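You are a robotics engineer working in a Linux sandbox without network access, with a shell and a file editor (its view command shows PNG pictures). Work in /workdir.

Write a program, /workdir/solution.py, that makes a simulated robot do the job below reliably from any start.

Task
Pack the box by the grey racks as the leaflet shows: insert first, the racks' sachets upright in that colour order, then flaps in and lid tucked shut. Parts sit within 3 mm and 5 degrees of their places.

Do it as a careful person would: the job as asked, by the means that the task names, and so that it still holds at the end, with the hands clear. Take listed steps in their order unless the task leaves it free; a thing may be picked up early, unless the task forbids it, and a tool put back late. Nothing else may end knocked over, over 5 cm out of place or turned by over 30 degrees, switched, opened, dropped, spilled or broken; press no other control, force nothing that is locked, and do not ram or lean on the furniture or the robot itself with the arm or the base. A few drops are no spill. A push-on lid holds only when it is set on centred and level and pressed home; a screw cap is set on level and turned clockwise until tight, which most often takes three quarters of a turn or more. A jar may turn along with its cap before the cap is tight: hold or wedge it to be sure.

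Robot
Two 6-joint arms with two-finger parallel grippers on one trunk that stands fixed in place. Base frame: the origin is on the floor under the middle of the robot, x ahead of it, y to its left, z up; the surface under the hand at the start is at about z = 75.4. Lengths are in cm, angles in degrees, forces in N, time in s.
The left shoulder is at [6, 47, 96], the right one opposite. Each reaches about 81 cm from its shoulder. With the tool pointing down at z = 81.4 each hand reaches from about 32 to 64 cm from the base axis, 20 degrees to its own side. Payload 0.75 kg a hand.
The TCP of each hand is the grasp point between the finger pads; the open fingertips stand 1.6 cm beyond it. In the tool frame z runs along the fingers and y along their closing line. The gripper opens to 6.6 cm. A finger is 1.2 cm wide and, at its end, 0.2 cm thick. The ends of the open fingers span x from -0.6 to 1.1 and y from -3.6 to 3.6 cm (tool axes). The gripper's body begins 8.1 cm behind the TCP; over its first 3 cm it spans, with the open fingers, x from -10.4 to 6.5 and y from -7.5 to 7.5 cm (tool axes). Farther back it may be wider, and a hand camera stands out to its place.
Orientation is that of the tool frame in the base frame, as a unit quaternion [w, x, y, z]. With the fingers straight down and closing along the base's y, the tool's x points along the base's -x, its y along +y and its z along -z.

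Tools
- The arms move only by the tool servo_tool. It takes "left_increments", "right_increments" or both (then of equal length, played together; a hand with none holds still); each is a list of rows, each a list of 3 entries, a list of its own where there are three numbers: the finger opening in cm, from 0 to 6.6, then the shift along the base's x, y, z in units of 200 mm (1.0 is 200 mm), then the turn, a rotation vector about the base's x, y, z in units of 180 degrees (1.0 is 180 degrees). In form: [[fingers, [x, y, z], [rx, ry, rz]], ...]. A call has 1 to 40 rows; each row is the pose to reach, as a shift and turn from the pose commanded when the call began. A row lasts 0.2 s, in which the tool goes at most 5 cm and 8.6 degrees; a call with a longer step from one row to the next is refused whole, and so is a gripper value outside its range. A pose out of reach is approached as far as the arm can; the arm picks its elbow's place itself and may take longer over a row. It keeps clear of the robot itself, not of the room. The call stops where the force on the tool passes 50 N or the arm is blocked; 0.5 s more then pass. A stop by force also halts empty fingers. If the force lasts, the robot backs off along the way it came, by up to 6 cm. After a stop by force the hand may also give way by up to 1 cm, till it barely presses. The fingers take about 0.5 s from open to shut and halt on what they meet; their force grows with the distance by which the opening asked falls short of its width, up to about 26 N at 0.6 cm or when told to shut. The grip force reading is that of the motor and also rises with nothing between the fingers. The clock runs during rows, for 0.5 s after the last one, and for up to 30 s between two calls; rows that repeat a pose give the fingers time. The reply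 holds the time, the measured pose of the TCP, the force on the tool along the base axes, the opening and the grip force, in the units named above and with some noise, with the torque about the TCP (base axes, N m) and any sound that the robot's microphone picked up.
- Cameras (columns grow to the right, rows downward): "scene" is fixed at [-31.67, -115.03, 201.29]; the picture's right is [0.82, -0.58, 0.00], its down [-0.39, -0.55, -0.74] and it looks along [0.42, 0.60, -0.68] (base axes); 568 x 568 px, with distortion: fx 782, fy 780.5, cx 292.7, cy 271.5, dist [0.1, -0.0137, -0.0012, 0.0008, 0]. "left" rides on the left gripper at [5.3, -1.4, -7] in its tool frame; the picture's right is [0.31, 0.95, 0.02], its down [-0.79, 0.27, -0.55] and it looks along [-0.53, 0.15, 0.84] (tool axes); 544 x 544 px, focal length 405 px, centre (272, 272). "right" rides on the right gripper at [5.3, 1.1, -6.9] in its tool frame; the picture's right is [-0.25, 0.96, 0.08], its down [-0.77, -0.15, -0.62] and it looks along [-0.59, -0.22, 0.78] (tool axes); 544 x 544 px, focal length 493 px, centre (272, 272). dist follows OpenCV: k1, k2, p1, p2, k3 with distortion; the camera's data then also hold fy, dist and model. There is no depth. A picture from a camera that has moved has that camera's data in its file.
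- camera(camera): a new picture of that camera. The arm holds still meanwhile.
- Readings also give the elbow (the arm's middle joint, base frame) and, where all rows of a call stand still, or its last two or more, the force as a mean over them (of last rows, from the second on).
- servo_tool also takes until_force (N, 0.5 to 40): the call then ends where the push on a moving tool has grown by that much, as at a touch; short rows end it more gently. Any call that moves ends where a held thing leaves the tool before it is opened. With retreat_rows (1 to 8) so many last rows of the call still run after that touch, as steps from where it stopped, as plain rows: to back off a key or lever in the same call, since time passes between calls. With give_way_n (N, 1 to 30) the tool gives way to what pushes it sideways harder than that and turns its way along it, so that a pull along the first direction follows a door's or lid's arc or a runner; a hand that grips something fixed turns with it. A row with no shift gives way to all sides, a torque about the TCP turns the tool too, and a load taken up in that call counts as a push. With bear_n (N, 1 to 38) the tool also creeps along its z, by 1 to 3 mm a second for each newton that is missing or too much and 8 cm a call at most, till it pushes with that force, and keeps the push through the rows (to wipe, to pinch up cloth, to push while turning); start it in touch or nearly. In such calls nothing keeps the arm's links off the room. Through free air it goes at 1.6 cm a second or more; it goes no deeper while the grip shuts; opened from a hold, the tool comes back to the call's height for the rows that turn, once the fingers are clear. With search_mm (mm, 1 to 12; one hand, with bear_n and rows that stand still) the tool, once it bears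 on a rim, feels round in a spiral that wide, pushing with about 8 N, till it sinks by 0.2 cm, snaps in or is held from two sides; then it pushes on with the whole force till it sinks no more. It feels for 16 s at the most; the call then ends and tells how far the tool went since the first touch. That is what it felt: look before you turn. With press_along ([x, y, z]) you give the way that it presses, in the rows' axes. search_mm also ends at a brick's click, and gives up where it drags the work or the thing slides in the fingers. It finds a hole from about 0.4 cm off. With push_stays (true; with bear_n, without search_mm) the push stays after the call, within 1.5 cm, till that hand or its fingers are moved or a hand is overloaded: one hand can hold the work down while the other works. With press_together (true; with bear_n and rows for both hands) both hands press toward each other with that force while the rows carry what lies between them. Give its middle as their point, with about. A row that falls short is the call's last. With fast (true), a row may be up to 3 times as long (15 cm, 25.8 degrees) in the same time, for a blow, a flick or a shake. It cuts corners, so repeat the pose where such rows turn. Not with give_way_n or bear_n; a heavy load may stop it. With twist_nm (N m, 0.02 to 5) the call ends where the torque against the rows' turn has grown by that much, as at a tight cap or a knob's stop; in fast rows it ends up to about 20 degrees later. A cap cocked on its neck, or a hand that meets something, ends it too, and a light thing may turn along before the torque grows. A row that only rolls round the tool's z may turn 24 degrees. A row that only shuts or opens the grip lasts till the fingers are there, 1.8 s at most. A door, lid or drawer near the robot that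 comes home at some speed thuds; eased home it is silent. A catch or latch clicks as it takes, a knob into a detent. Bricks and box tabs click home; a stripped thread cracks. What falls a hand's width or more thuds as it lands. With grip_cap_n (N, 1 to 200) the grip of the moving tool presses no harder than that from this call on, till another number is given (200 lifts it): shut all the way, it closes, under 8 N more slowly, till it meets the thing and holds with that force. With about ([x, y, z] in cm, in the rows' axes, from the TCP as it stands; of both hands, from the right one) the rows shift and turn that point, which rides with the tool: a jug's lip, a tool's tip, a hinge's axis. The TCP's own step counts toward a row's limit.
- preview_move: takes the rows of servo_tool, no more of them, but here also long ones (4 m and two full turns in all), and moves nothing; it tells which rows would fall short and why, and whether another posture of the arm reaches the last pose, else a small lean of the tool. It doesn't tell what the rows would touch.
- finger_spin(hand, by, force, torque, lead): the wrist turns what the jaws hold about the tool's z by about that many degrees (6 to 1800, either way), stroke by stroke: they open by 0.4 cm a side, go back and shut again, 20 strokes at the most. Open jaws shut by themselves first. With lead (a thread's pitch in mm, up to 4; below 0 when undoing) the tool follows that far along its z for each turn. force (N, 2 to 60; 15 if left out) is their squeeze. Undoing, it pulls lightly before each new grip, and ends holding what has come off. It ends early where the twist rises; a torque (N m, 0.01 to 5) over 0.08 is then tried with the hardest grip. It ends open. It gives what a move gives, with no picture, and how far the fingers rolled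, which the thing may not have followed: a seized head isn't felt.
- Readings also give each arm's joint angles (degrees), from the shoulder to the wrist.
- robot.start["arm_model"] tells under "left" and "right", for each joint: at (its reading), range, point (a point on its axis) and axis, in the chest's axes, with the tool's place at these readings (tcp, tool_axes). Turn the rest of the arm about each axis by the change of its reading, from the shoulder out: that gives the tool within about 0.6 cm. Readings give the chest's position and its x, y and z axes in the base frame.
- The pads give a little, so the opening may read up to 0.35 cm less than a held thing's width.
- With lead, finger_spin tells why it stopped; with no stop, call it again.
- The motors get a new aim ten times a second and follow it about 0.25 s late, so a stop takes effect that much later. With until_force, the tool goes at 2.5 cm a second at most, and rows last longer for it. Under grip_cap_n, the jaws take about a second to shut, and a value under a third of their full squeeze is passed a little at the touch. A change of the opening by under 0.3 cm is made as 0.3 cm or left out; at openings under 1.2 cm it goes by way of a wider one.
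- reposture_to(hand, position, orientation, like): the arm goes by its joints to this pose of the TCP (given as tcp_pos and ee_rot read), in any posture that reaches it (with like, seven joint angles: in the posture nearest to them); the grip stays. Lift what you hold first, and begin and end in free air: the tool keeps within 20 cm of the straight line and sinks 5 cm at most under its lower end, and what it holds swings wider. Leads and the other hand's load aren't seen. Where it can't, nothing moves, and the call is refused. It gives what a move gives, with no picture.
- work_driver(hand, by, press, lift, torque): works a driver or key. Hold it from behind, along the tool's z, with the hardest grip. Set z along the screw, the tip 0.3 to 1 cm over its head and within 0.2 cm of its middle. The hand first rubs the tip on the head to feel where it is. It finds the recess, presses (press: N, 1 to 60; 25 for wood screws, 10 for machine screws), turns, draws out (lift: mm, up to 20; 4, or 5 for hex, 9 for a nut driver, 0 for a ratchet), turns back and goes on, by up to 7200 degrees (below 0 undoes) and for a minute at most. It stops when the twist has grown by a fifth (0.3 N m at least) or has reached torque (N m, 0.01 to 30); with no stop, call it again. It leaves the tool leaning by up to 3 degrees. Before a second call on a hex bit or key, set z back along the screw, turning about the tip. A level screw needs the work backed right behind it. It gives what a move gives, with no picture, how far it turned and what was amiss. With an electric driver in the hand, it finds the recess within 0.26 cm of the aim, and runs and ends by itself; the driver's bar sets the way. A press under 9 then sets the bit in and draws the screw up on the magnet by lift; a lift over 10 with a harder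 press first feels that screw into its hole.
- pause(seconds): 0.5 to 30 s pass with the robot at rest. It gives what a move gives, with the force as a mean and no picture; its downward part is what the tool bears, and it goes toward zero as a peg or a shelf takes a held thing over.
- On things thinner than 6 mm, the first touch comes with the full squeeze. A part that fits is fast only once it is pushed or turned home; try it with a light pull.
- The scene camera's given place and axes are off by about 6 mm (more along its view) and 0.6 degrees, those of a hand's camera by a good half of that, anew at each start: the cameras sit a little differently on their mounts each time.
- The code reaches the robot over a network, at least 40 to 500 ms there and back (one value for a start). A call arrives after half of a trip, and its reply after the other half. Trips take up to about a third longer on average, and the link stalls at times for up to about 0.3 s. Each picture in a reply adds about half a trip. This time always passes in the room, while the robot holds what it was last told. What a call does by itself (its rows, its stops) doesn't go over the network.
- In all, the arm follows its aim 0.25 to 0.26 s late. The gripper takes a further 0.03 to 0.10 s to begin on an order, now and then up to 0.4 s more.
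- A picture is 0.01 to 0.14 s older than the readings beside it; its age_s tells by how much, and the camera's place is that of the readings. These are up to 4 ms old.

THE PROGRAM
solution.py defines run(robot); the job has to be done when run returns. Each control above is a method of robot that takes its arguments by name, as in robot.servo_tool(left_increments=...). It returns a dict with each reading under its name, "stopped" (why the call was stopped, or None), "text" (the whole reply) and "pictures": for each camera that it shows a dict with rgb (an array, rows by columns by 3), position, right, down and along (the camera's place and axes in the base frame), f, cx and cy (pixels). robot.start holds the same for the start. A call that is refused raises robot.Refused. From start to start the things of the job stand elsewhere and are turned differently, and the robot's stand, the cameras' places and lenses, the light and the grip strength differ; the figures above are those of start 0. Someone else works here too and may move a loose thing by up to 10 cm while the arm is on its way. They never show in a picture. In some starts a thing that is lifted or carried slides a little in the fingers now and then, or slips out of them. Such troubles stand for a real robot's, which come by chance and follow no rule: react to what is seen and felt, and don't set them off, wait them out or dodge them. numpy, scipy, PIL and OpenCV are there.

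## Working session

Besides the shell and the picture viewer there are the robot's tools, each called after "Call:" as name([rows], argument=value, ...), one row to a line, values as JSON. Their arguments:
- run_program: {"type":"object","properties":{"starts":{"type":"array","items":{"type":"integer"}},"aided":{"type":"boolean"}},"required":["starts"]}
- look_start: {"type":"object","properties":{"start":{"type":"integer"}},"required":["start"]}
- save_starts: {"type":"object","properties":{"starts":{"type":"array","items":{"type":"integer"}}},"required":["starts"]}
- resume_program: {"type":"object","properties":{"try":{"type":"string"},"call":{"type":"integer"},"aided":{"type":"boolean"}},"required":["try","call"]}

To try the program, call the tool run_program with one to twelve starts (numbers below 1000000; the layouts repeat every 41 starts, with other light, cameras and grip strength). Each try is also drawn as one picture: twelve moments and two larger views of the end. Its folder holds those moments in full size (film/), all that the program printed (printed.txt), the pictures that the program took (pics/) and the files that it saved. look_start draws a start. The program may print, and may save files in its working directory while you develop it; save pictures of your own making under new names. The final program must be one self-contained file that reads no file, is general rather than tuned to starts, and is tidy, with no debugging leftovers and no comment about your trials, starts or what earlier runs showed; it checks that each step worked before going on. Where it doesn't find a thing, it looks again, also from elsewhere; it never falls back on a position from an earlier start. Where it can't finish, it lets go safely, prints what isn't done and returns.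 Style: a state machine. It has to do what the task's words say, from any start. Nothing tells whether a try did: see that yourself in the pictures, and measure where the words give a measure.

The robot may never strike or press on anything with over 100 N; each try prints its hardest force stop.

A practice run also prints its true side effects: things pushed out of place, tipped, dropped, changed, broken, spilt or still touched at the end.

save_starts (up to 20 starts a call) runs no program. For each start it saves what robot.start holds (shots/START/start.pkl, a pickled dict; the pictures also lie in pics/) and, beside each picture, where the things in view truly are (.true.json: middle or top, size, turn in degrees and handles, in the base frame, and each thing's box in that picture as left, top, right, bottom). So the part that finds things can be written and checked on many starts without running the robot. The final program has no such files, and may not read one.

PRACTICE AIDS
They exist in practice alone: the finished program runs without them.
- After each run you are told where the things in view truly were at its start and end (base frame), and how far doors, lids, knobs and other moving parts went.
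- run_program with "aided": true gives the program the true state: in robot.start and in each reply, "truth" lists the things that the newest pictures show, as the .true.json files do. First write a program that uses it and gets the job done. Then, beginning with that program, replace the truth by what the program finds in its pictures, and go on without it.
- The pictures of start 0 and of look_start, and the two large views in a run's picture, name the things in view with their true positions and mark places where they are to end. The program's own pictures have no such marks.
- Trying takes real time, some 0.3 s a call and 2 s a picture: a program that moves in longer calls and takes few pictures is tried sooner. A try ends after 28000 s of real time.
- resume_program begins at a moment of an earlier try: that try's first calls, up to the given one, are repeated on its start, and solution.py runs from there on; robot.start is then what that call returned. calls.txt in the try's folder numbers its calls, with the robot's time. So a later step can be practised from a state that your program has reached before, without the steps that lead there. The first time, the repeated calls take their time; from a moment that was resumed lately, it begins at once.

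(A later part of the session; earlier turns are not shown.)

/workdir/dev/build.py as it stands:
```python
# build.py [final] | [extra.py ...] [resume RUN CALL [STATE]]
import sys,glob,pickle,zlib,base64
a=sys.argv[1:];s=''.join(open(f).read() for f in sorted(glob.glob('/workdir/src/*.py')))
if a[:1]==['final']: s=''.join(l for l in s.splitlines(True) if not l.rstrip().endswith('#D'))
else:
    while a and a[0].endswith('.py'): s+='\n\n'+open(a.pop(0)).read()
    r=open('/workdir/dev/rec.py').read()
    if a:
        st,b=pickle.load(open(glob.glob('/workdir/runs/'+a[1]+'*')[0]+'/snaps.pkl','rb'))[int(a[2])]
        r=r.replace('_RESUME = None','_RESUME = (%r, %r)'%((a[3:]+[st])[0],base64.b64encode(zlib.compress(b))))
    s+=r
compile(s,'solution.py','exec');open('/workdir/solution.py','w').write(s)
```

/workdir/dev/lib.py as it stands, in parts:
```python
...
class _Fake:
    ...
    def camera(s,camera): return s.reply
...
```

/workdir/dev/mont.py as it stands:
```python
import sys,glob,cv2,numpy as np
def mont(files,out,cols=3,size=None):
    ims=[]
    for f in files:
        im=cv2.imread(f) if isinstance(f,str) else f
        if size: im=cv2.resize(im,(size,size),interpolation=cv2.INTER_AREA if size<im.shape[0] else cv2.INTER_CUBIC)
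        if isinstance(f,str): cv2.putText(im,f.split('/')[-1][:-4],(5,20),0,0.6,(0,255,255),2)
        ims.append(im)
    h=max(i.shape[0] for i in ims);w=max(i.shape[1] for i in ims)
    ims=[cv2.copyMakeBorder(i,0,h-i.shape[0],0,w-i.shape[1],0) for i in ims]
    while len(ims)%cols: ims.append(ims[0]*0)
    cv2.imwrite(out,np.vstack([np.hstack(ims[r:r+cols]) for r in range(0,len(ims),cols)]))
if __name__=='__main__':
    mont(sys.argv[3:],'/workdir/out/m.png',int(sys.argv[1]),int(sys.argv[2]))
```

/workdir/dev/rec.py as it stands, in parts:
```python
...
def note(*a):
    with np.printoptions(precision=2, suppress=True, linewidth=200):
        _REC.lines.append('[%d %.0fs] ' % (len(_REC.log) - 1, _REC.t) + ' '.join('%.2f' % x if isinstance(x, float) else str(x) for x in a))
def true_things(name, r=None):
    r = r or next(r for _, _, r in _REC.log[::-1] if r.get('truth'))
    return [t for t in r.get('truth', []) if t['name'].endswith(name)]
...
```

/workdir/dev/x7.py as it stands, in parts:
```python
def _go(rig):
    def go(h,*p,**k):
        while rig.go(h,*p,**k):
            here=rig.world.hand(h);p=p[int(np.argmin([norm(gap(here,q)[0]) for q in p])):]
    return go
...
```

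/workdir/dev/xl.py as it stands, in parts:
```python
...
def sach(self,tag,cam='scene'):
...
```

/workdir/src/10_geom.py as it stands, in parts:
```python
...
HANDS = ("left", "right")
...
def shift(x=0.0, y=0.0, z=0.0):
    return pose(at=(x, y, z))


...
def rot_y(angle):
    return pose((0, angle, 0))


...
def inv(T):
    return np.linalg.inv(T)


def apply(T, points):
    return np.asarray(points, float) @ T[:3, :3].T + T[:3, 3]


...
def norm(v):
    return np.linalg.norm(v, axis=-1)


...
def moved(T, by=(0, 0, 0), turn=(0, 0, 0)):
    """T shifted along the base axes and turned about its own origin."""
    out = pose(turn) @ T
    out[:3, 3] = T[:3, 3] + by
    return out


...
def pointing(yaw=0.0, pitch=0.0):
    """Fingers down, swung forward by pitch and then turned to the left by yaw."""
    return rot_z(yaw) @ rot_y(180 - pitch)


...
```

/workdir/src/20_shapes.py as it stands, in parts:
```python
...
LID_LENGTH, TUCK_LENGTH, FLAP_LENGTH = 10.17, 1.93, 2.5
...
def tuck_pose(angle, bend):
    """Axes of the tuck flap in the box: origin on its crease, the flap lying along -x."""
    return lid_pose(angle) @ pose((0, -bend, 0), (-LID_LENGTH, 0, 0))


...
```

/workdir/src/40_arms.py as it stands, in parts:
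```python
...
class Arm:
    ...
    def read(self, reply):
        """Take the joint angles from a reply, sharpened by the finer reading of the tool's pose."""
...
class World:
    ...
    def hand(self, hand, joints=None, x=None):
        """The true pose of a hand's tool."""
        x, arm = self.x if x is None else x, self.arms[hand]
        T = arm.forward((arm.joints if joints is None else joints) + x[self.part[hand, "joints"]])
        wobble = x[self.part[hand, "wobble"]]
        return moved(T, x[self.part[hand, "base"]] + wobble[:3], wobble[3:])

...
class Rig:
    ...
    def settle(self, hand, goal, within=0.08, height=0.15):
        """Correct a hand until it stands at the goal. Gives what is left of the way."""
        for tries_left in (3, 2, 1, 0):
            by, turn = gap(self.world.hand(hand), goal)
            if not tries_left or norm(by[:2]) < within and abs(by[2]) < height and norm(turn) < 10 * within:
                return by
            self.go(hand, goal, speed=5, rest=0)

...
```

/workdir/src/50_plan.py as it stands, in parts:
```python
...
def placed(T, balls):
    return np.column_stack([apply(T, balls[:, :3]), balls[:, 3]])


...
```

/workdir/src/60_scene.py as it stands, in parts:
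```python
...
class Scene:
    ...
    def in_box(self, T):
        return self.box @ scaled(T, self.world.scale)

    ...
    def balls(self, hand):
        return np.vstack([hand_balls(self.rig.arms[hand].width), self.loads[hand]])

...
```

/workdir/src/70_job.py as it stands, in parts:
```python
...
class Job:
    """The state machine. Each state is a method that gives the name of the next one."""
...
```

```bash
cd /workdir && cat src/30_vision.py src/50_plan.py
```

```text
# ---------------------------------------------------------------- pictures

class Picture:
    """A hand camera's picture, with the joint readings at which it was taken."""

    def __init__(self, raw, hand, joints):
        self.hand, self.joints = hand, joints
        self.rgb = cv2.GaussianBlur(np.asarray(raw["rgb"], np.float32), (0, 0), 0.8)
        self.log = np.log(self.rgb + 60)
        self.focal = raw["f"]
        self.centre = np.array([raw["cx"], raw["cy"]]) - 0.5
        self.free = np.ones(self.rgb.shape[:2], np.uint8)

    def project(self, points):
        """Pixels of points that are given in the camera's axes."""
        return self.centre + self.focal * points[..., :2] / np.maximum(points[..., 2:], 0.3)

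    def cover(self, points, margin=6):
        """Ignore what lies behind the convex body with these corners."""
        hull = cv2.convexHull(np.rint(self.project(points)).astype(np.int32))
        cv2.fillConvexPoly(self.free, hull, 0)
        cv2.polylines(self.free, [hull], True, 0, 2 * margin)

    def at(self, image, uv):
        rows, columns = self.free.shape
        return image[np.rint(uv[..., 1]).astype(int).clip(0, rows - 1),
                     np.rint(uv[..., 0]).astype(int).clip(0, columns - 1)]

    def shows(self, uv):
        within = (uv > 3).all(-1) & (uv < np.array(self.free.shape[::-1]) - 4).all(-1)
        return within & (self.at(self.free, uv) > 0)

    def outline(self, shape, T):
        """Which of a shape's edge points are in view, their pixels and their normals."""
        points = apply(T, shape.points)
        uv = self.project(points)
        seen = self.shows(uv) & (points[:, 2] > 1)
        seen[seen] = ~shape.hides(shape.points[seen], inv(T)[:3, 3])
        tangent = unit(self.project(apply(T, (shape.points + 0.01 * shape.along)[seen])) - uv[seen])
        return seen, uv[seen], tangent[:, ::-1] * [1, -1]

    def edges_near(self, uv, normal, reach, length, darker=False):
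        """Offsets and weights of the edges that cross each normal within reach."""
        steps = np.arange(-reach - 2.0, reach + 3)
        line = uv[:, None] + normal[:, None] * steps[:, None]
        profile = 0
        for aside in np.linspace(-length, length, 5):
            grid = (line + aside * (normal[:, ::-1] * [-1, 1])[:, None]).astype(np.float32)
            profile = profile + cv2.remap(self.log, grid, None, cv2.INTER_LINEAR, borderMode=cv2.BORDER_REPLICATE) / 5
        change = profile[:, 2:] - profile[:, :-2]
        strength = norm(change) / np.sqrt(3)
        if darker:
            strength *= change.sum(-1) < 0
        before, here, after = strength[:, :-2], strength[:, 1:-1], strength[:, 2:]
        peak = (here > before) & (here >= after) & self.shows(line[:, 2:-2])
        offset = steps[2:-2] + peak * 0.5 * (before - after) / np.minimum(before - 2 * here + after, -1e-6)
        return offset, peak * here ** 3 / (here ** 3 + 0.025 ** 3) * (1 + 4 * np.minimum(here, 0.25))

    @cached_property
    def lines(self):
        """For each of eight directions, how clearly an edge that runs that way passes near each pixel."""
        dx, dy = (cv2.Sobel(self.log, -1, *order, scale=0.25) for order in ((1, 0), (0, 1)))
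        maps = []
        for angle in np.arange(8) * np.pi / 8:
            c, s = float(np.cos(angle)), float(np.sin(angle))
            end = np.rint([5 * c, 5 * s]).astype(int)
            kernel = cv2.line(np.zeros((11, 11), np.float32), (5 - end).tolist(), (5 + end).tolist(), 1)
            across = norm(cv2.filter2D(c * dy - s * dx, -1, kernel / kernel.sum()))
            along = cv2.filter2D(norm(c * dx + s * dy), -1, kernel / kernel.sum())
            clear = np.maximum(across - 1.5 * along, 0) * self.free
            near = cv2.dilate(clear / (clear + 0.03), cv2.getStructuringElement(cv2.MORPH_ELLIPSE, (9, 9)))
            maps.append(cv2.GaussianBlur(near, (0, 0), 3))
        return np.stack(maps, -1)

    @cached_property
    def white(self):
        """The colour of the picture's lighter half."""
        pixels = self.rgb[self.free > 0][::7]
        return np.median(pixels[pixels.sum(1) >= np.median(pixels.sum(1))], axis=0)

    @cached_property
    def hsv(self):
        return cv2.cvtColor(self.rgb / self.white, cv2.COLOR_RGB2HSV)

    @cached_property
    def vivid(self):
        _, saturation, value = cv2.split(self.hsv)
        return ramp(saturation, 0.15, 0.45) * ramp(saturation * value, 0.05, 0.15) * self.free

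    @cached_property
    def dark(self):
        return ramp(self.hsv[..., 2], 0.6, 0.4) * (1 - self.vivid) * self.free

    def tint(self, hue):
        return self.vivid * ramp(np.abs(wrap(self.hsv[..., 0] - hue)), *hue_tolerance(hue))


def ramp(x, zero, one):
    return np.clip((x - zero) / (one - zero), 0, 1)


def hue_tolerance(hue):
    """Red, orange and yellow lie close together; green and purple have room."""
    return (22, 9) if abs(wrap(hue - 25)) < 50 else (45, 22)


@dataclass
class Fit:
    pose: np.ndarray      # of the shape, in the camera's axes
    change: np.ndarray    # shift and turn from the expected pose, in the shape's axes
    cov: np.ndarray
    support: float        # the share of the visible outline that lies on edges
    count: int            # the number of visible outline points


def nudged(T, change):
    return T @ pose(change[3:], change[:3])


def difference(A, B):
    """The change that nudges A into B."""
    step = inv(A) @ B
    return np.r_[step[:3, 3], turn_of(step)]


def fit_shape(picture, shape, expected, cov, widths=(8, 5, 3, 2, 1.2), start=None, darker=False):
    """Pull a shape's outline onto the picture's edges, narrowing the catch width (pixels) in steps."""
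    change = np.zeros(6) if start is None else difference(expected, start)
    prior = np.linalg.inv(cov)
    for width in widths:
        seen, uv, normal = picture.outline(shape, nudged(expected, change))
        if len(uv) < 12:
            return Fit(expected, np.zeros(6), cov, 0.0, len(uv))
        offset, weight = picture.edges_near(uv, normal, int(3 * width + 2), min(3 + width, 8), darker)
        slopes = [picture.project(apply(nudged(expected, change + d), shape.points[seen])) - uv
                  for d in 1e-3 * np.eye(6)]
        J = (np.array(slopes) * normal).sum(-1).T / 1e-3
        step = np.zeros(6)
        for _ in range(8):
            pull = weight * np.exp(-0.5 * ((offset - (J @ step)[:, None]) / width) ** 2)
            total = pull.sum(1) + 1e-9
            trust = total / (total + 0.15)
            weighted = J.T * trust / (2 * width) ** 2
            info = weighted @ J + prior
            step = np.linalg.solve(info, weighted @ ((pull * offset).sum(1) / total) - prior @ change)
        change = change + step
    return Fit(nudged(expected, change), change, np.linalg.inv(info), trust.mean(), len(uv))


def spread(*sigmas):
    return np.diag(np.square(np.array(sigmas, float)))


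def camera_on_hand(picture, given, opening):
    """The camera's true pose in tool axes, from where the fingers show in its picture, or None."""
    shape = finger_shape(opening)
    seen, _, normal = picture.outline(shape, inv(given))
    offsets = np.array(list(itertools.product(np.arange(-1.35, 1.4, 0.15), repeat=3)))
    uv = picture.project(apply(inv(given), shape.points[seen] + offsets[:, None]))
    grey = picture.log.mean(2)
    contrast = picture.at(grey, uv - 5 * normal) - picture.at(grey, uv + 5 * normal)
    start = inv(given) @ shift(*offsets[contrast.clip(-0.3, 0.3).mean(1).argmax()])
    about_camera = np.array([difference(inv(given), inv(moved(given, d[:3], d[3:]))) for d in 0.01 * np.eye(6)]).T
    cov = about_camera @ spread(30, 30, 38, 22, 22, 22) @ about_camera.T
    fit = fit_shape(picture, shape, inv(given), cov, (5, 3, 2, 1, 1), start, darker=True)
    return inv(fit.pose) if fit.support > 0.7 else None



def scan(score, T, spans, step, turn_step):
    """Score all poses on a grid round T. Gives their changes from T and their scores, the best first."""
    ticks = [np.linspace(-span, span, 2 * int(np.ceil(span / size)) + 1)
             for span, size in zip(spans, [step] * 3 + [turn_step] * 3)]
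    shifts, turns = (np.array(list(itertools.product(*part))) for part in (ticks[:3], ticks[3:]))
    offsets = (shifts @ T[:3, :3].T)[:, None]
    scores = np.array([score(T @ pose(turn), offsets) for turn in turns])
    turn, place = np.unravel_index(np.argsort(-scores, axis=None)[:3000], scores.shape)
    return np.hstack([shifts[place], turns[turn]]), scores[turn, place]


def line_score(picture, shape, unseen):
    """A score for scan: how well a shape's edges lie on the picture's lines."""
    def score(T, offsets):
        chosen = np.flatnonzero(~shape.hides(shape.points, inv(T)[:3, 3]))
        chosen = chosen[::1 + len(chosen) // 90]
        points = apply(T, shape.points[chosen]) + offsets
        uv = picture.project(points)
        run = picture.project(points + 0.1 * shape.along[chosen] @ T[:3, :3].T) - uv
        direction = np.rint(np.arctan2(run[..., 1], run[..., 0]) * 8 / np.pi).astype(int) % 8
        found = np.take_along_axis(picture.at(picture.lines, uv), direction[..., None], -1)[..., 0]
        return np.where(picture.shows(uv), found, unseen).mean(1)
    return score


def search_shape(picture, shape, T, spans, past=None, tries=12):
    """The best fit of a shape anywhere within the spans round T, and how good it is."""
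    there = line_score(picture, shape, 0.25)
    beyond = line_score(picture, past, 0.3) if past else lambda T, offsets: np.zeros(len(offsets))
    changes, _ = scan(lambda *where: there(*where) - 0.3 * beyond(*where), T, spans, 0.8, 6)
    found = []
    while len(changes) and len(found) < tries:
        fit = fit_shape(picture, shape, nudged(T, changes[0]), spread(1, 1, 1.2, 3, 3, 4), (6, 4, 3, 2, 1.2))
        in_view = fit.count / np.sum(~shape.hides(shape.points, inv(fit.pose)[:3, 3]))
        found.append((fit.support - 0.25 * (1 - in_view) - 0.15 * beyond(fit.pose, np.zeros((1, 1, 3)))[0], fit))
        apart = changes - changes[0]
        changes = changes[(norm(apart[:, :3]) > 0.9 + 0.15 * len(found)) | (np.abs(wrap(apart[:, 5])) > 15)]
    quality, fit = max(found, key=lambda item: item[0])
    return fit, quality


def patch_score(picture, probes):
    """A score for scan: the weighted means of images at sets of points."""
    def score(T, offsets):
        total = 0
        for image, points, weight in probes:
            uv = picture.project(apply(T, points) + offsets)
            total = total + weight * (picture.at(image, uv) * picture.shows(uv)).mean(1)
        return total
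    return score


def lattice(xs, ys, zs):
    return np.array(list(itertools.product(*map(np.atleast_1d, (xs, ys, zs)))), float)


def search_rack(picture, T, spans):
    """A full rack: five coloured sachets between dark blocks, on a light table."""
    tops = lattice(np.linspace(-3, 3, 4), RACK_PITCH * np.arange(-2, 3), 6.4)
    body = np.vstack([lattice([-2, 0, 2], RACK_PITCH * np.arange(-1.5, 2), 2.9), lattice(-3.3, np.arange(-7, 8, 2), 0.5)])
    around = np.vstack([lattice(-5.2, np.arange(-7, 8, 2), 0), lattice([-3, 0, 3], [-9.3, 9.3], 0),
                        lattice(8, RACK_PITCH * np.arange(-1.5, 2), 0)])
    score = patch_score(picture, [(cv2.dilate(picture.vivid, np.ones((5, 5))), tops, 0.4), (picture.dark, body, 0.3),
                                  (ramp(picture.hsv[..., 2], 0.4, 0.6) * (1 - picture.vivid), around, 0.3)])
    changes, scores = scan(score, T, spans, 0.6, 5)
    return nudged(T, changes[0]), scores[0]


def search_sachet(picture, hue, T, spans, depth=3.2):
    """A sachet's pose near T and how clear it is, from its coloured border down to this depth."""
    sides = [(lattice(np.linspace(-4.4, 4.4, 23), 0, 0), (1, 0, 0), (0, 0, 1))]
    sides += [(lattice(end * SACHET_X, 0, -np.arange(0.3, depth, 0.3)), (0, 0, 1), (end, 0, 0)) for end in (1, -1)]
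    if depth >= SACHET_HEIGHT:
        sides.append((lattice(np.linspace(-4.4, 4.4, 23), 0, -SACHET_HEIGHT), (1, 0, 0), (0, 0, -1)))
    tint, spans = picture.tint(hue), np.array(spans, float)
    for step, turn_step, margin in ((0.3, 4, 0.3), (0.08, 1, 0.14)):
        inner, outer = [], []
        for points, along, out in sides:
            across = unit(np.cross(along, points - inv(T)[:3, 3]))
            across *= np.sign(across @ out)[:, None]
            inner.append(points - margin * np.array(out))
            outer.append(points + margin * (np.array(out) + across * (1 - across @ out)[:, None]))
        image = cv2.GaussianBlur(tint, (0, 0), 0.3 * margin * picture.focal / norm(T[:3, 3]))
        score = patch_score(picture, [(image, np.vstack(inner), 1), (image, np.vstack(outer), -0.8)])
        changes, scores = scan(score, T, spans, step, turn_step)
        T, spans = nudged(T, changes[0]), np.minimum(spans, [0.32] * 3 + [3] * 3)
    return T, scores[0]


def hue_at(picture, points):
    """The mean hue of the coloured ones among these points (camera axes), and how coloured they are."""
    uv = picture.project(points)
    hue, saturation, value = picture.at(picture.hsv, uv).T
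    mean = np.mean(picture.shows(uv) * saturation ** 3 * np.minimum(value, 0.5) * np.exp(1j * np.radians(hue)))
    return np.degrees(np.angle(mean)), abs(mean)


def name_colours(hues, each):
    """Share the colours out among these hues, so many of each."""
    names = list(HUES) * each
    cost = np.square(wrap(np.array(hues)[:, None] - [HUES[name] for name in names]))
    return [names[i] for i in linear_sum_assignment(cost)[1]]


def icon_hue(picture, points):
    """The hue of a small coloured mark that lies among these points (camera axes) on a pale ground."""
    pixels = picture.at(picture.rgb, picture.project(points)) / picture.white
    chroma = np.log(pixels + 0.1) - np.log(pixels + 0.1).mean(1, keepdims=True)
    mark = pixels[np.argsort(norm(chroma - np.median(chroma, axis=0)))[-len(points) // 25:]].mean(0)
    return cv2.cvtColor(mark[None, None], cv2.COLOR_RGB2HSV)[0, 0, 0]


# ---------------------------------------------------------------- keeping clear
# What moves is a set of balls (x, y, z, radius); what stands is a list of rounded blocks.

FINGER_BALLS = np.array([[0.27, 0.2, 1.2, 0.5], [0.1, 0.5, 0, 0.9], [0, 0.9, -1.8, 1.5], [0, 1.5, -4.5, 2.2]])
BODY_BALLS = np.array([[0, 5.5, -9.5, 2.4], [0, -5.5, -9.5, 2.4], [0, 2, -9.3, 2.8], [0, -2, -9.3, 2.8],
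                       [5.8, 0, -8.2, 2.9], [0, 0, -13.5, 4], [0, 0, -19, 4.5], [-5, 0, -12, 2.8], [-8.2, 0, -10.8, 3.1]])
PITCHES = (20, 25, 30, 35, 40, 45, 50)
SACHET_BITE, RIB_BITE = 1.25, 0.9
SACHET_HOVER, SACHET_CARRY = 7.2, 10.3


def block(T, low, high, radius=0.0):
    return inv(T @ shift(*np.add(low, high) / 2)), np.subtract(high, low) / 2, radius


def placed(T, balls):
    return np.column_stack([apply(T, balls[:, :3]), balls[:, 3]])


def balls_at(points, radius=0.0):
    return np.insert(points, 3, radius, axis=1)


def hand_balls(opening):
    fingers = FINGER_BALLS + [0, opening / 2, 0, 0]
    return np.vstack([BODY_BALLS, fingers, fingers * [1, -1, 1, 1]])


def clearance(balls, blocks):
    """The least distance from the balls to the blocks; leading axes of balls stand for separate cases."""
    least = np.full(balls.shape[:-2], np.inf)
    for to_block, half, radius in blocks:
        out = np.abs(apply(to_block, balls[..., :3])) - half
        distance = norm(np.maximum(out, 0)) + np.minimum(out.max(-1), 0) - radius
        least = np.minimum(least, (distance - balls[..., 3]).min(-1))
    return least


def lack(value, wanted):
    return np.maximum(wanted - value, 0) ** 2


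def scaled(T, scale):
    return moved(T, (scale - 1) * T[:3, 3])


def tips_at(T, yaw, pitch, depth=0.0):
    """The tool pose that puts the middle of the fingertips this far below T's origin."""
    return T @ shift(z=-depth) @ pointing(yaw, pitch) @ shift(-0.27, 0, -1.6)


def between(A, B, step=1.5):
    by, turn = gap(A, B)
    count = int(max(norm(by) / step, norm(turn) / (5 * step))) + 1
    return [moved(A, part * by, part * turn) for part in np.arange(1, count + 1) / count]


def along(poses, step=1.5):
    return [T for A, B in zip(poses, poses[1:]) for T in between(A, B, step)]


def lid_block(box, scale, angle=LID_OPEN):
    return block(box @ scaled(lid_pose(angle), scale), scale * np.array([-11.8, -7, -0.8]), scale * np.array([0, 7, 0.1]))


def box_balls(scale):
    rim = np.vstack([lattice([-BOX_X, BOX_X], np.linspace(-7, 7, 7), 2), lattice(np.linspace(-4, 4.5, 5), [-7, 7], 2),
                     lattice(np.linspace(-4, 4.5, 5), [-8.2, 8.2], 8.7)])
    lid = apply(lid_pose(LID_OPEN), lattice([-4, -7, -10.2], np.linspace(-7, 7, 5), 0))
    return balls_at(scale * np.vstack([rim, lid]))


def wall_grip(box, scale, hand):
    """The tool pose that pinches the box's front wall."""
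    return tips_at(box @ shift(-5.15 * scale, SIDE[hand], BOX_Z * scale), -90 * SIDE[hand], 20, 2.0)


class Planner:
    """Chooses where the box should stand, how it gets there and how steeply each part is held."""

    def __init__(self, arms, scale, leaflet, standing, front):
        self.arms, self.scale, self.leaflet, self.front = arms, scale, leaflet, front
        self.standing = standing + [leaflet]

    def strain(self, hand, poses, blocks):
        """How badly these tool poses lack reach or room."""
        reach = min(self.arms[hand].slack_in_reach(T) for T in poses)
        room = clearance(np.vstack([placed(T, BODY_BALLS) for T in poses]), blocks)
        return 3 * lack(reach, 2.5) + 100 * lack(reach, 0.8) + 2 * lack(room, 2.0)

    def pitch_for(self, hand, source, target, box):
        """The best pitch for taking a part from source to target, and its cost."""
        blocks = [self.leaflet, lid_block(box, self.scale)]
        costs = [self.strain(hand, [tips_at(T, 0, pitch, depth) for T in (source, target) for depth in (1, -9)], blocks)
                 + ((pitch - 20) / 18) ** 2 for pitch in PITCHES]
        return PITCHES[np.argmin(costs)], min(costs)

    def slide(self, box, goal):
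        """The hand and the poses by which the box is best slid to the goal, and the cost."""
        by, turn = gap(box, goal)
        outline, options = box_balls(self.scale), []
        wanted = min(1.5, clearance(placed(box, outline), self.standing))
        for x, y, part in itertools.product((0.5, 0, 1), (0.5, 0, 1), (0.5, 0, 1)):
            route = [box, moved(box, by * [x, y, 0], part * turn), goal]
            way = along(route, 2)
            room = clearance(np.array([placed(T, outline) for T in way]), self.standing).min()
            options.append((3 * lack(room, wanted) + 0.02 * len(way), route, way))
            if room >= wanted:
                break
        cost, route, way = min(options, key=lambda option: option[0])
        strain, _, hand = min((self.strain(hand, [wall_grip(T, self.scale, hand) for T in [box @ shift(z=5)] + way],
                                           [self.leaflet]), -SIDE[hand] * box[1, 3], hand) for hand in HANDS)
        return hand, route[1:], cost + strain

    def work_cost(self, box, moves):
        """How awkward the job is with the box here; moves lists (hand, source, target in the box)."""
        costs = [self.pitch_for(hand, source, box @ target, box)[1] for hand, source, target in moves]
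        closing = [tips_at(box @ shift(9, 5, 14), -75, 35), tips_at(box @ shift(-2, 0, 7), -90, 20)]
        return max(costs, default=0) + 0.1 * sum(costs) + 0.3 * self.strain("left", closing, [self.leaflet])

    def standing_cost(self, outlines):
        return (2 * lack(clearance(outlines, self.standing), 1.8) + 0.2 * lack(clearance(outlines, [self.leaflet]), 4)
                + 0.5 * lack(outlines[..., 0].min(-1), self.front))

    def place_for(self, box, moves):
        """The hand and the route that bring the box to a good place, or None if it may stay."""
        spots, rough = lattice(np.arange(28, 58), np.arange(-16, 25), box[2, 3]), []
        for yaw in range(-60, 76, 5):
            cost = self.standing_cost(placed(rot_z(yaw), box_balls(self.scale)) + balls_at(spots)[:, None])
            cost += (yaw / 35) ** 2 + 0.03 * norm(spots - box[:3, 3])
            slacks = [self.arms[hand].span - norm(spots - self.arms[hand].shoulder + apply(
                tips_at(rot_z(yaw) @ target, 0, 35, -9), self.arms[hand].wrist)) for hand, _, target in moves]
            guess = cost + 0.4 * lack(np.min(slacks, axis=0), 4.5)
            rough += [(guess[i], cost[i], pose((0, 0, yaw), spots[i])) for i in np.argsort(guess)[[0, 1, 3, 6, 10, 16, 25]]]
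        least = self.standing_cost(placed(box, box_balls(self.scale))) + (yaw_of(box) / 35) ** 2
        least, best = least + self.work_cost(box, moves) - 1.0, None
        for _, cost, goal in sorted(rough, key=lambda item: item[0])[:70]:
            if cost < least:
                cost += self.work_cost(goal, moves)
            if cost < least:
                hand, route, more = self.slide(box, goal)
                if cost + more < least:
                    least, best = cost + more, (hand, route)
        return best
```

```bash
cd /workdir && cat > dev/x9.py <<'EOF'
def _y(self):
    rig=self.rig;W=self.world;S=self.scene;robot=rig.robot;go=_go(rig);k=W.scale
    def at(*p): return S.in_box(shift(*p))
    R=shift(z=5.5)@pointing(-75,40)@shift(-.27,0,-1.6)
    T=lambda dx,dz=0:at(6.0+dx,-1,dz)@R
    def E(x,z,lean,pitch=20): return at(x,-.8,z)@rot_y(-lean)@pointing(90,pitch)@shift(-.76,-3.3,-1.6)
    now=lambda n:true_things('variety box '+n)[0]['now']
    def log(t):
        c=apply(inv(S.box)@W.hand('right'),[[.76,3.3,1.6],[.76,-3.3,1.6]])/k;b=true_things('variety box')[0]
        note(t,'lid',now('lid'),'b',100-now('tuck flap'),'edge',apply(tuck_pose(now('lid'),100-now('tuck flap')),[-TUCK_LENGTH,0,0])[::2],'tips',c[0,::2],c[1,::2],b['centre'],b['yaw'],b['tilt'],apply(inv(S.box)@W.hand('left'),[.27,0,1.6])[::2]/k)
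    go('right',at(-6,-6,18)@pointing(45,15),E(-7.2,15,5),opening=6.6)
    go('right',E(-7.2,7.6,4.5),speed=5,touching=True);log('down')
    go('left',moved(T(1.5,4),(0,6,0)),T(1.5),speed=8,opening=0);rig.settle('left',T(1));go('left',T(-.1),speed=2)
    robot.camera(camera='right');robot.camera(camera='scene');log('stop')
    for x,z,l in ((-6.2,7.6,5),(-5.3,7.6,11),(-4.5,7.5,14),(-4.5,6.3,14),(-4.6,6.3,9),(-4.7,6.3,5),(-4.8,6.4,1),(-4.9,7.1,-5),(-5.6,7.3,-4),(-7,10,0)):
        go('right',E(x,z,l),speed=3,touching=True);log('%.1f %.1f %d'%(x,z,l))
        if l in(14,1): robot.camera(camera='right')
    robot.camera(camera='right');log('end');sach(self,'s')
    return 'done'
Job.y=_y
EOF
python3 dev/build.py dev/xl.py dev/x7.py dev/x9.py resume 019 30 y
```

```text
(no output)
```

Call:
resume_program(try="019_start25", call=394, aided=true)

```text
start 25: the program ran to its end; ended at 638 s after 24 calls; force stops 0; side effects: none; picture: runs/035_start25/film.png
truly, at the start (base frame, cm): variety box middle [40.2, 0.7, 79.0], turned -93.0 degrees; slotted insert middle [50.6, 18.2, 77.1], turned -110.0 degrees; orange sachet middle [37.3, -18.9, 79.5]; orange sachet middle [33.7, 15.9, 79.5]; lemon sachet middle [38.1, -24.9, 79.5]; lemon sachet middle [33.1, 18.9, 79.5]; apple sachet middle [34.4, 13.0, 79.5]; apple sachet middle [31.7, 24.8, 79.5]; berry sachet middle [37.2, -15.8, 79.5]; berry sachet middle [37.2, -12.8, 79.5]; grape sachet middle [37.3, -21.9, 79.5]; grape sachet middle [32.4, 21.9, 79.5]; variety box left dust flap middle [40.9, 8.1, 83.3], turned to 118.0 degrees (shut 0.0, open 150.0); variety box right dust flap middle [40.0, -6.6, 83.3], turned to 118.0 degrees (shut 0.0, open 150.0); variety box tuck flap middle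 [49.3, 0.2, 92.3], turned to 62.0 degrees (shut 10.0, open 80.0); variety box lid middle [47.4, 0.3, 87.0], turned to 115.0 degrees (shut 0.0, open 115.0)
truly, at the end (base frame, cm): variety box middle [37.1, -0.4, 79.0], turned -88.0 degrees; orange sachet middle [36.9, 3.7, 79.0]; orange sachet middle [36.7, 5.1, 79.0]; lemon sachet middle [36.9, 1.2, 79.0]; lemon sachet middle [37.1, 2.6, 79.0]; apple sachet middle [37.4, -1.2, 79.0]; apple sachet middle [36.9, 0.1, 79.0]; berry sachet middle [37.2, -3.5, 79.0]; berry sachet middle [37.5, -2.3, 79.0]; grape sachet middle [37.4, -4.7, 79.0]; variety box tuck flap middle [32.5, -0.5, 86.9], turned to 63.7 degrees (shut 10.0, open 80.0); variety box lid middle [37.7, -0.3, 84.7], turned to 27.8 degrees (shut 0.0, open 115.0); variety box left dust flap middle [37.2, 5.3, 82.4], turned to 10.0 degrees (shut 0.0, open 150.0); sachet rack middle [37.3, -18.9, 77.2], turned -89.0 degrees; sachet rack middle [33.1, 18.9, 77.2], turned -77.0 degrees; marker pen middle [63.1, 11.9, 76.7], turned -20.0 degrees
truly, parts that move: variety box left dust flap turns from 0 (shut) to 150 (open) degrees: 118 at the start, 5.6 to 118 on the way, 10 at the end; variety box right dust flap turns from 0 (shut) to 150 (open) degrees: 118 at the start, 5.6 to 118 on the way, 5.9 at the end; variety box tuck flap turns from 10 (shut) to 80 (open) degrees: 62 at the start, -4.6 to 63.7 on the way, 63.7 at the end; variety box lid turns from 0 (shut) to 115 (open) degrees: 115 at the start, 15.2 to 115 on the way, 27.8 at the end
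```

```bash
cd /workdir && cut -c1-170 runs/035_start25/notes.txt
```

```text
[0 0s] == y
[2 612s] down lid 15.20 b 38.00 edge [-6.38  8.67] tips [-7.08  7.78] [-0.34  8.27] [37.4, -0.2, 79.0] -88.00 0 [ 1.57 13.51]
[9 620s] stop lid 16.20 b 38.00 edge [-6.35  8.87] tips [-7.08  7.77] [-0.34  8.27] [37.0, -0.3, 79.0] -88.00 0 [6.22 5.72]
[10 622s] -6.2 7.6 5 lid 18.30 b 41.70 edge [-6.22  9.18] tips [-6.37  7.66] [0.37 8.24] [37.0, -0.3, 79.0] -88.00 0 [6.22 5.71]
[11 624s] -5.3 7.6 11 lid 23.80 b 81.70 edge [-5.12  9.22] tips [-5.13  7.67] [1.51 8.95] [37.0, -0.3, 79.0] -88.00 0 [6.22 5.72]
[12 625s] TEXT ['heard: thud']
[12 625s] -4.5 7.5 14 lid 24.50 b 101.00 edge [-4.49  9.09] tips [-4.42  7.56] [2.15 9.17] [37.0, -0.3, 79.0] -88.00 0 [6.23 5.74]
[14 627s] -4.5 6.3 14 lid 16.50 b 104.60 edge [-4.61  7.71] tips [-4.5   6.15] [2.06 7.78] [37.1, -0.4, 79.0] -87.00 0 [6.24 5.75]
[16 629s] -4.6 6.3 9 lid 19.80 b 98.70 edge [-4.73  8.3 ] tips [-4.73  6.69] [1.95 7.76] [37.1, -0.3, 79.0] -88.00 0 [6.25 5.75]
[17 630s] -4.7 6.3 5 lid 22.30 b 98.50 edge [-4.66  8.73] tips [-4.64  7.22] [2.09 7.91] [37.1, -0.3, 79.0] -88.00 1 [6.33 5.78]
[18 632s] -4.8 6.4 1 lid 24.40 b 101.40 edge [-4.49  9.07] tips [-4.53  7.77] [2.22 8.  ] [37.1, -0.2, 79.1] -88.00 1 [6.56 5.72]
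[20 633s] -4.9 7.1 -5 lid 30.90 b 101.30 edge [-4.16 10.15] tips [-4.46  8.74] [2.29 8.28] [37.1, -0.1, 79.0] -88.00 0 [6.75 5.76]
[21 635s] -5.6 7.3 -4 lid 29.20 b 101.30 edge [-4.26  9.87] tips [-4.51  8.46] [2.24 8.21] [37.1, -0.2, 79.0] -88.00 0 [6.62 5.75]
[22 637s] TEXT ['heard: thud']
[22 637s] -7.0 10.0 0 lid 27.80 b 36.30 edge [-5.69 11.21] tips [-6.61  9.68] [0.14 9.64] [37.1, -0.4, 79.0] -88.00 0 [6.19 5.95]
[23 637s] end lid 27.80 b 36.30 edge [-5.69 11.21] tips [-6.61  9.68] [0.14 9.64] [37.1, -0.4, 79.0] -88.00 0 [6.19 5.95]
[24 637s] s (-0.21 -0.07 -6) (-0.06 -0.24 -10) (0.10 -0.10 -4) (-0.14 -0.26 -8) (-0.18 -0.11 0) (0.27 -0.19 -6) (0.33 -0.05 3) (-0.01 0.00 2) (0.15 0.04 7)
[24 637s] == done
[24 637s] real 108.99 cpu 0.31
```

```bash
cd /workdir && ls runs/035_start25/film runs/035_start25/pics; cat dev/show.py; python3 dev/show.py 035 3 500 8 9 13 15 19 23
```

```text
runs/035_start25/film:
00_607s.png
01_607s.png
02_620s.png
03_620s.png
04_620s.png
05_620s.png
06_638s.png
07_638s.png
08_638s.png
09_638s.png
10_638s.png
11_638s.png

runs/035_start25/pics:
445_right.json
445_right.png
453_right.json
453_right.png
454_scene.json
454_scene.png
458_right.json
458_right.png
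460_right.json
460_right.png
464_right.json
464_right.png
468_right.json
468_right.png
469_scene.json
469_scene.png
# show.py run cols size call... : hand pictures of the given calls, turned upright
import sys,pickle,glob,cv2,numpy as np
sys.path.insert(0,'/workdir/dev')
from mont import mont
d=sorted(glob.glob('/workdir/runs/'+sys.argv[1]+'*'))[0]
L=pickle.load(open(d+'/log.pkl','rb'));ims=[]
for c in sys.argv[4:]:
    c=int(c)
    while not L[c][2].get('pictures'): c+=1
    for n,p in L[c][2]['pictures'].items():
        im=np.ascontiguousarray(np.asarray(p['rgb'],np.uint8)[...,::-1])
        for j,m in enumerate(L[c][2].get('marks',[])):
            for u in m: cv2.circle(im,tuple(np.rint(u*8).astype(int).tolist()),7,[(0,255,0),(255,255,0),(255,0,255)][j%3],-1,cv2.LINE_AA,3)
        if n!='scene': im=np.ascontiguousarray(im[::-1,::-1])
        cv2.putText(im,f'{c} {n}',(5,25),0,0.8,(0,255,255),2);ims.append(im)
mont(ims,'/workdir/out/m.png',int(sys.argv[2]),int(sys.argv[3]))
```

View /workdir/out/m.png

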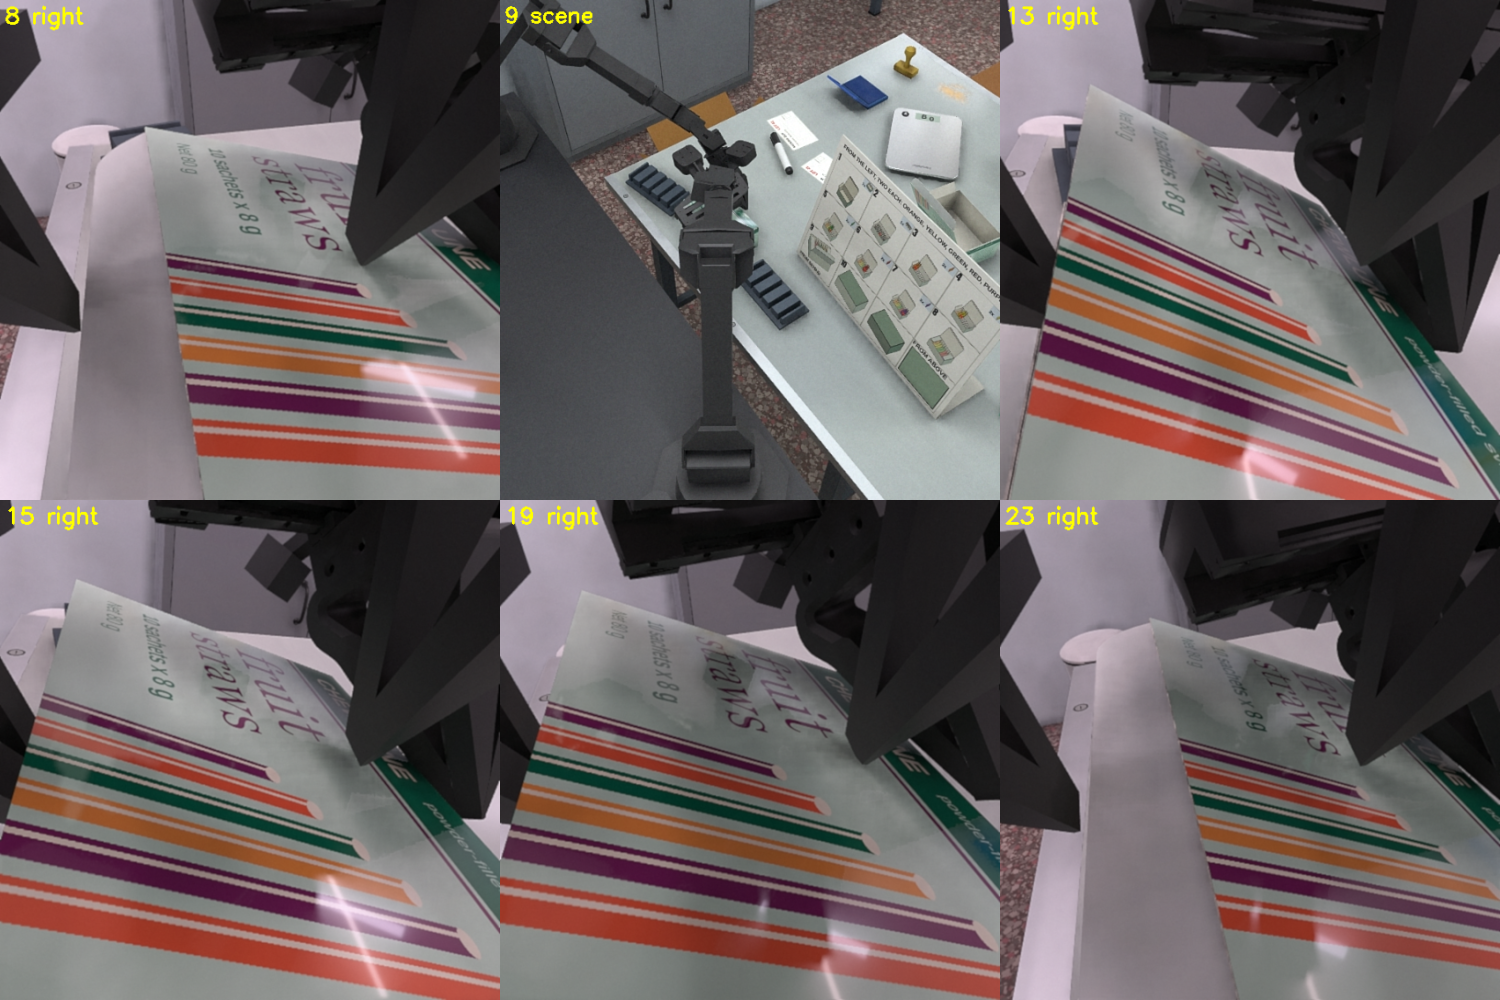

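```bash
cd /workdir && sed -i 's/pointing(-75,40)/pointing(-75,45)/; s/at(6.0+dx,-1,dz)/at(6.0+dx,1,dz)/; s/pitch=20): return at(x,-.8,z)/pitch=25): return at(x,-1.5,z)/' dev/x9.py && python3 - <<'EOF'
s=open('/workdir/dev/x9.py').read()
s=s.replace("[.27,0,1.6])[::2]/k)","[.27,0,1.6])[::2]/k,apart())")
s=s.replace("    def log(t):","""    def apart():
        a,b=(placed(W.hand(h),S.balls(h)) for h in HANDS);return float((norm(a[:,None,:3]-b[:,:3])-a[:,None,3]-b[:,3]).min())
    def log(t):""")
open('/workdir/dev/x9.py','w').write(s)
EOF
python3 dev/build.py dev/xl.py dev/x7.py dev/x9.py resume 019 30 y
```

```text
(no output)
```

Call:
resume_program(try="019_start25", call=394, aided=true)

```text
start 25: the program ran to its end; ended at 637 s after 24 calls; force stops 0; side effects: vb box lid is still touched; picture: runs/036_start25/film.png
truly, at the start (base frame, cm): variety box middle [40.2, 0.7, 79.0], turned -93.0 degrees; slotted insert middle [50.6, 18.2, 77.1], turned -110.0 degrees; orange sachet middle [37.3, -18.9, 79.5]; orange sachet middle [33.7, 15.9, 79.5]; lemon sachet middle [38.1, -24.9, 79.5]; lemon sachet middle [33.1, 18.9, 79.5]; apple sachet middle [34.4, 13.0, 79.5]; apple sachet middle [31.7, 24.8, 79.5]; berry sachet middle [37.2, -15.8, 79.5]; berry sachet middle [37.2, -12.8, 79.5]; grape sachet middle [37.3, -21.9, 79.5]; grape sachet middle [32.4, 21.9, 79.5]; variety box left dust flap middle [40.9, 8.1, 83.3], turned to 118.0 degrees (shut 0.0, open 150.0); variety box right dust flap middle [40.0, -6.6, 83.3], turned to 118.0 degrees (shut 0.0, open 150.0); variety box tuck flap middle [49.3, 0.2, 92.3], turned to 62.0 degrees (shut 10.0, open 80.0); variety box lid middle [47.4, 0.3, 87.0], turned to 115.0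 degrees (shut 0.0, open 115.0)
truly, at the end (base frame, cm): variety box middle [37.1, -0.1, 79.0], turned -85.0 degrees; slotted insert middle [37.0, -0.2, 77.3], turned -85.0 degrees; orange sachet middle [36.7, 3.9, 79.0]; orange sachet middle [36.5, 5.3, 79.0]; lemon sachet middle [36.8, 1.4, 79.0]; lemon sachet middle [36.9, 2.8, 79.0]; apple sachet middle [37.4, -0.9, 79.0]; apple sachet middle [36.9, 0.3, 79.0]; berry sachet middle [37.4, -3.3, 79.0]; berry sachet middle [37.6, -2.0, 79.0]; grape sachet middle [37.7, -4.5, 79.0]; variety box tuck flap middle [32.5, -0.5, 87.0], turned to 65.6 degrees (shut 10.0, open 80.0); variety box lid middle [37.8, -0.1, 84.8], turned to 28.4 degrees (shut 0.0, open 115.0); variety box right dust flap middle [37.9, -5.7, 82.4], turned to 10.3 degrees (shut 0.0, open 150.0); variety box left dust flap middle [36.9, 5.5, 82.4], turned to 10.3 degrees (shut 0.0, open 150.0); sachet rack middle [37.3, -18.9, 77.2], turned -89.0 degrees
truly, parts that move: variety box left dust flap turns from 0 (shut) to 150 (open) degrees: 118 at the start, 5.5 to 118 on the way, 10.3 at the end; variety box right dust flap turns from 0 (shut) to 150 (open) degrees: 118 at the start, 5.5 to 118 on the way, 10.3 at the end; variety box tuck flap turns from 10 (shut) to 80 (open) degrees: 62 at the start, -8.5 to 65.6 on the way, 65.6 at the end; variety box lid turns from 0 (shut) to 115 (open) degrees: 115 at the start, 14.8 to 115 on the way, 28.4 at the end
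```

```bash
cd /workdir && cut -c1-170 runs/036_start25/notes.txt
```

```text
[0 0s] == y
[2 612s] down lid 14.80 b 38.00 edge [-6.4   8.59] tips [-7.13  7.74] [-0.39  8.26] [37.4, -0.2, 79.0] -88.00 0 [ 1.57 13.51] 10.81
[9 620s] stop lid 16.20 b 38.00 edge [-6.35  8.87] tips [-7.13  7.73] [-0.39  8.24] [36.8, -0.3, 79.0] -87.00 0 [6.19 5.78] 3.87
[10 622s] -6.2 7.6 5 lid 21.00 b 62.10 edge [-5.74  9.13] tips [-5.99  7.61] [0.73 8.32] [36.9, -0.2, 79.0] -87.00 0 [6.19 5.82] 3.25
[11 623s] -5.3 7.6 11 lid 23.20 b 82.60 edge [-5.12  9.1 ] tips [-5.17  7.61] [1.46 8.94] [36.9, -0.3, 79.0] -87.00 0 [6.19 5.83] 3.09
[12 625s] TEXT ['heard: thud']
[12 625s] -4.5 7.5 14 lid 24.20 b 101.80 edge [-4.48  9.03] tips [-4.46  7.54] [2.1  9.18] [37.0, -0.4, 79.0] -86.00 0 [6.19 5.83] 2.87
[14 626s] -4.5 6.3 14 lid 16.40 b 108.50 edge [-4.48  7.69] tips [-4.38  6.19] [2.16 7.89] [37.0, -0.4, 79.0] -85.00 0 [6.19 5.86] 2.72
[16 628s] -4.6 6.3 9 lid 18.70 b 98.20 edge [-4.77  8.11] tips [-4.7   6.66] [1.96 7.78] [37.1, -0.3, 79.0] -86.00 1 [6.3  5.87] 2.74
[17 630s] -4.7 6.3 5 lid 21.40 b 99.30 edge [-4.66  8.57] tips [-4.63  7.21] [2.09 7.91] [37.1, -0.2, 79.0] -86.00 1 [6.33 5.88] 2.54
[18 631s] -4.8 6.4 1 lid 24.20 b 99.20 edge [-4.57  9.05] tips [-4.48  7.76] [2.28 8.05] [37.2, -0.1, 79.1] -86.00 1 [6.42 5.88] 1.75
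[20 633s] -4.9 7.1 -5 lid 30.60 b 99.30 edge [-4.24 10.13] tips [-4.44  8.67] [2.31 8.33] [37.1, -0.1, 79.0] -86.00 0 [6.31 5.91] 0.60
[21 635s] -5.6 7.3 -4 lid 29.10 b 99.20 edge [-4.33  9.88] tips [-4.51  8.42] [2.25 8.26] [37.1, -0.1, 79.0] -85.00 0 [6.28 5.9 ] 0.89
[22 637s] TEXT ['heard: thud']
[22 637s] -7.0 10.0 0 lid 28.40 b 34.40 edge [-5.66 11.39] tips [-6.73  9.88] [0.02 9.95] [37.1, -0.1, 79.0] -85.00 0 [6.21 5.92] 3.70
[23 637s] end lid 28.40 b 34.40 edge [-5.66 11.39] tips [-6.73  9.88] [0.02 9.95] [37.1, -0.1, 79.0] -85.00 0 [6.21 5.92] 3.70
[24 637s] s (-0.13 -0.15 -6) (-0.05 -0.32 -11) (0.05 -0.20 -4) (-0.17 -0.34 -8) (-0.16 -0.20 0) (0.23 -0.20 -5) (0.33 -0.08 3) (0.02 -0.11 2) (0.21 -0.09 7)
[24 637s] == done
[24 637s] real 97.61 cpu 0.29
```

```bash
cd /workdir && python3 - <<'EOF'
s=open('/workdir/dev/x9.py').read()
s=s.replace("3.3,","2.25,").replace("opening=6.6","opening=4.5").replace("E(-7.2,7.6,4.5)","E(-7.2,7.9,9)")
a=s.index("    for x,z,l in");b=s.index("        go('right',E(x,z,l)")
s=s[:a]+"    for x,z,l in ((-6.3,7.9,9),(-5.5,7.8,15),(-4.8,7.6,18),(-4.8,6.2,27),(-4.8,6.2,21),(-4.8,6.2,15),(-4.9,6.3,9),(-5.0,7.0,0),(-5.6,7.1,-3),(-7,10,0)):\n"+s[b:]
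s=s.replace("if l in(14,1)","if l in(27,)")
open('/workdir/dev/x9.py','w').write(s)
EOF
python3 dev/build.py dev/xl.py dev/x7.py dev/x9.py resume 019 30 y
```

```text
(no output)
```

Call:
resume_program(try="019_start25", call=394, aided=true)

```text
start 25: the program ran to its end; ended at 637 s after 21 calls; force stops 0; side effects: none; picture: runs/037_start25/film.png
truly, at the start (base frame, cm): variety box middle [40.2, 0.7, 79.0], turned -93.0 degrees; slotted insert middle [50.6, 18.2, 77.1], turned -110.0 degrees; orange sachet middle [37.3, -18.9, 79.5]; orange sachet middle [33.7, 15.9, 79.5]; lemon sachet middle [38.1, -24.9, 79.5]; lemon sachet middle [33.1, 18.9, 79.5]; apple sachet middle [34.4, 13.0, 79.5]; apple sachet middle [31.7, 24.8, 79.5]; berry sachet middle [37.2, -15.8, 79.5]; berry sachet middle [37.2, -12.8, 79.5]; grape sachet middle [37.3, -21.9, 79.5]; grape sachet middle [32.4, 21.9, 79.5]; variety box left dust flap middle [40.9, 8.1, 83.3], turned to 118.0 degrees (shut 0.0, open 150.0); variety box right dust flap middle [40.0, -6.6, 83.3], turned to 118.0 degrees (shut 0.0, open 150.0); variety box tuck flap middle [49.3, 0.2, 92.3], turned to 62.0 degrees (shut 10.0, open 80.0); variety box lid middle [47.4, 0.3, 87.0], turned to 115.0 degrees (shut 0.0, open 115.0)
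truly, at the end (base frame, cm): variety box middle [36.9, -0.3, 79.0], turned -86.0 degrees; orange sachet middle [36.6, 3.6, 79.0]; orange sachet middle [36.4, 5.0, 79.0]; lemon sachet middle [36.7, 1.2, 79.0]; lemon sachet middle [36.8, 2.6, 79.0]; apple sachet middle [37.2, -1.2, 79.0]; apple sachet middle [36.7, 0.1, 79.0]; berry sachet middle [37.2, -3.5, 79.0]; berry sachet middle [37.3, -2.2, 79.0]; grape sachet middle [37.4, -4.7, 79.0]; variety box tuck flap middle [32.1, -0.7, 82.0], turned to 7.0 degrees (shut 10.0, open 80.0); variety box lid middle [37.0, -0.3, 82.7], turned to 3.5 degrees (shut 0.0, open 115.0); variety box left dust flap middle [36.8, 5.3, 82.3], turned to 2.0 degrees (shut 0.0, open 150.0); sachet rack middle [37.3, -18.9, 77.2], turned -89.0 degrees; sachet rack middle [33.1, 18.9, 77.2], turned -77.0 degrees; marker pen middle [63.1, 11.9, 76.7], turned -20.0 degrees
truly, parts that move: variety box left dust flap turns from 0 (shut) to 150 (open) degrees: 118 at the start, 2 to 118 on the way, 2 at the end; variety box right dust flap turns from 0 (shut) to 150 (open) degrees: 118 at the start, 2 to 118 on the way, 2 at the end; variety box tuck flap turns from 10 (shut) to 80 (open) degrees: 62 at the start, -0.4 to 62 on the way, 7 at the end; variety box lid turns from 0 (shut) to 115 (open) degrees: 115 at the start, 3.5 to 115 on the way, 3.5 at the end
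```

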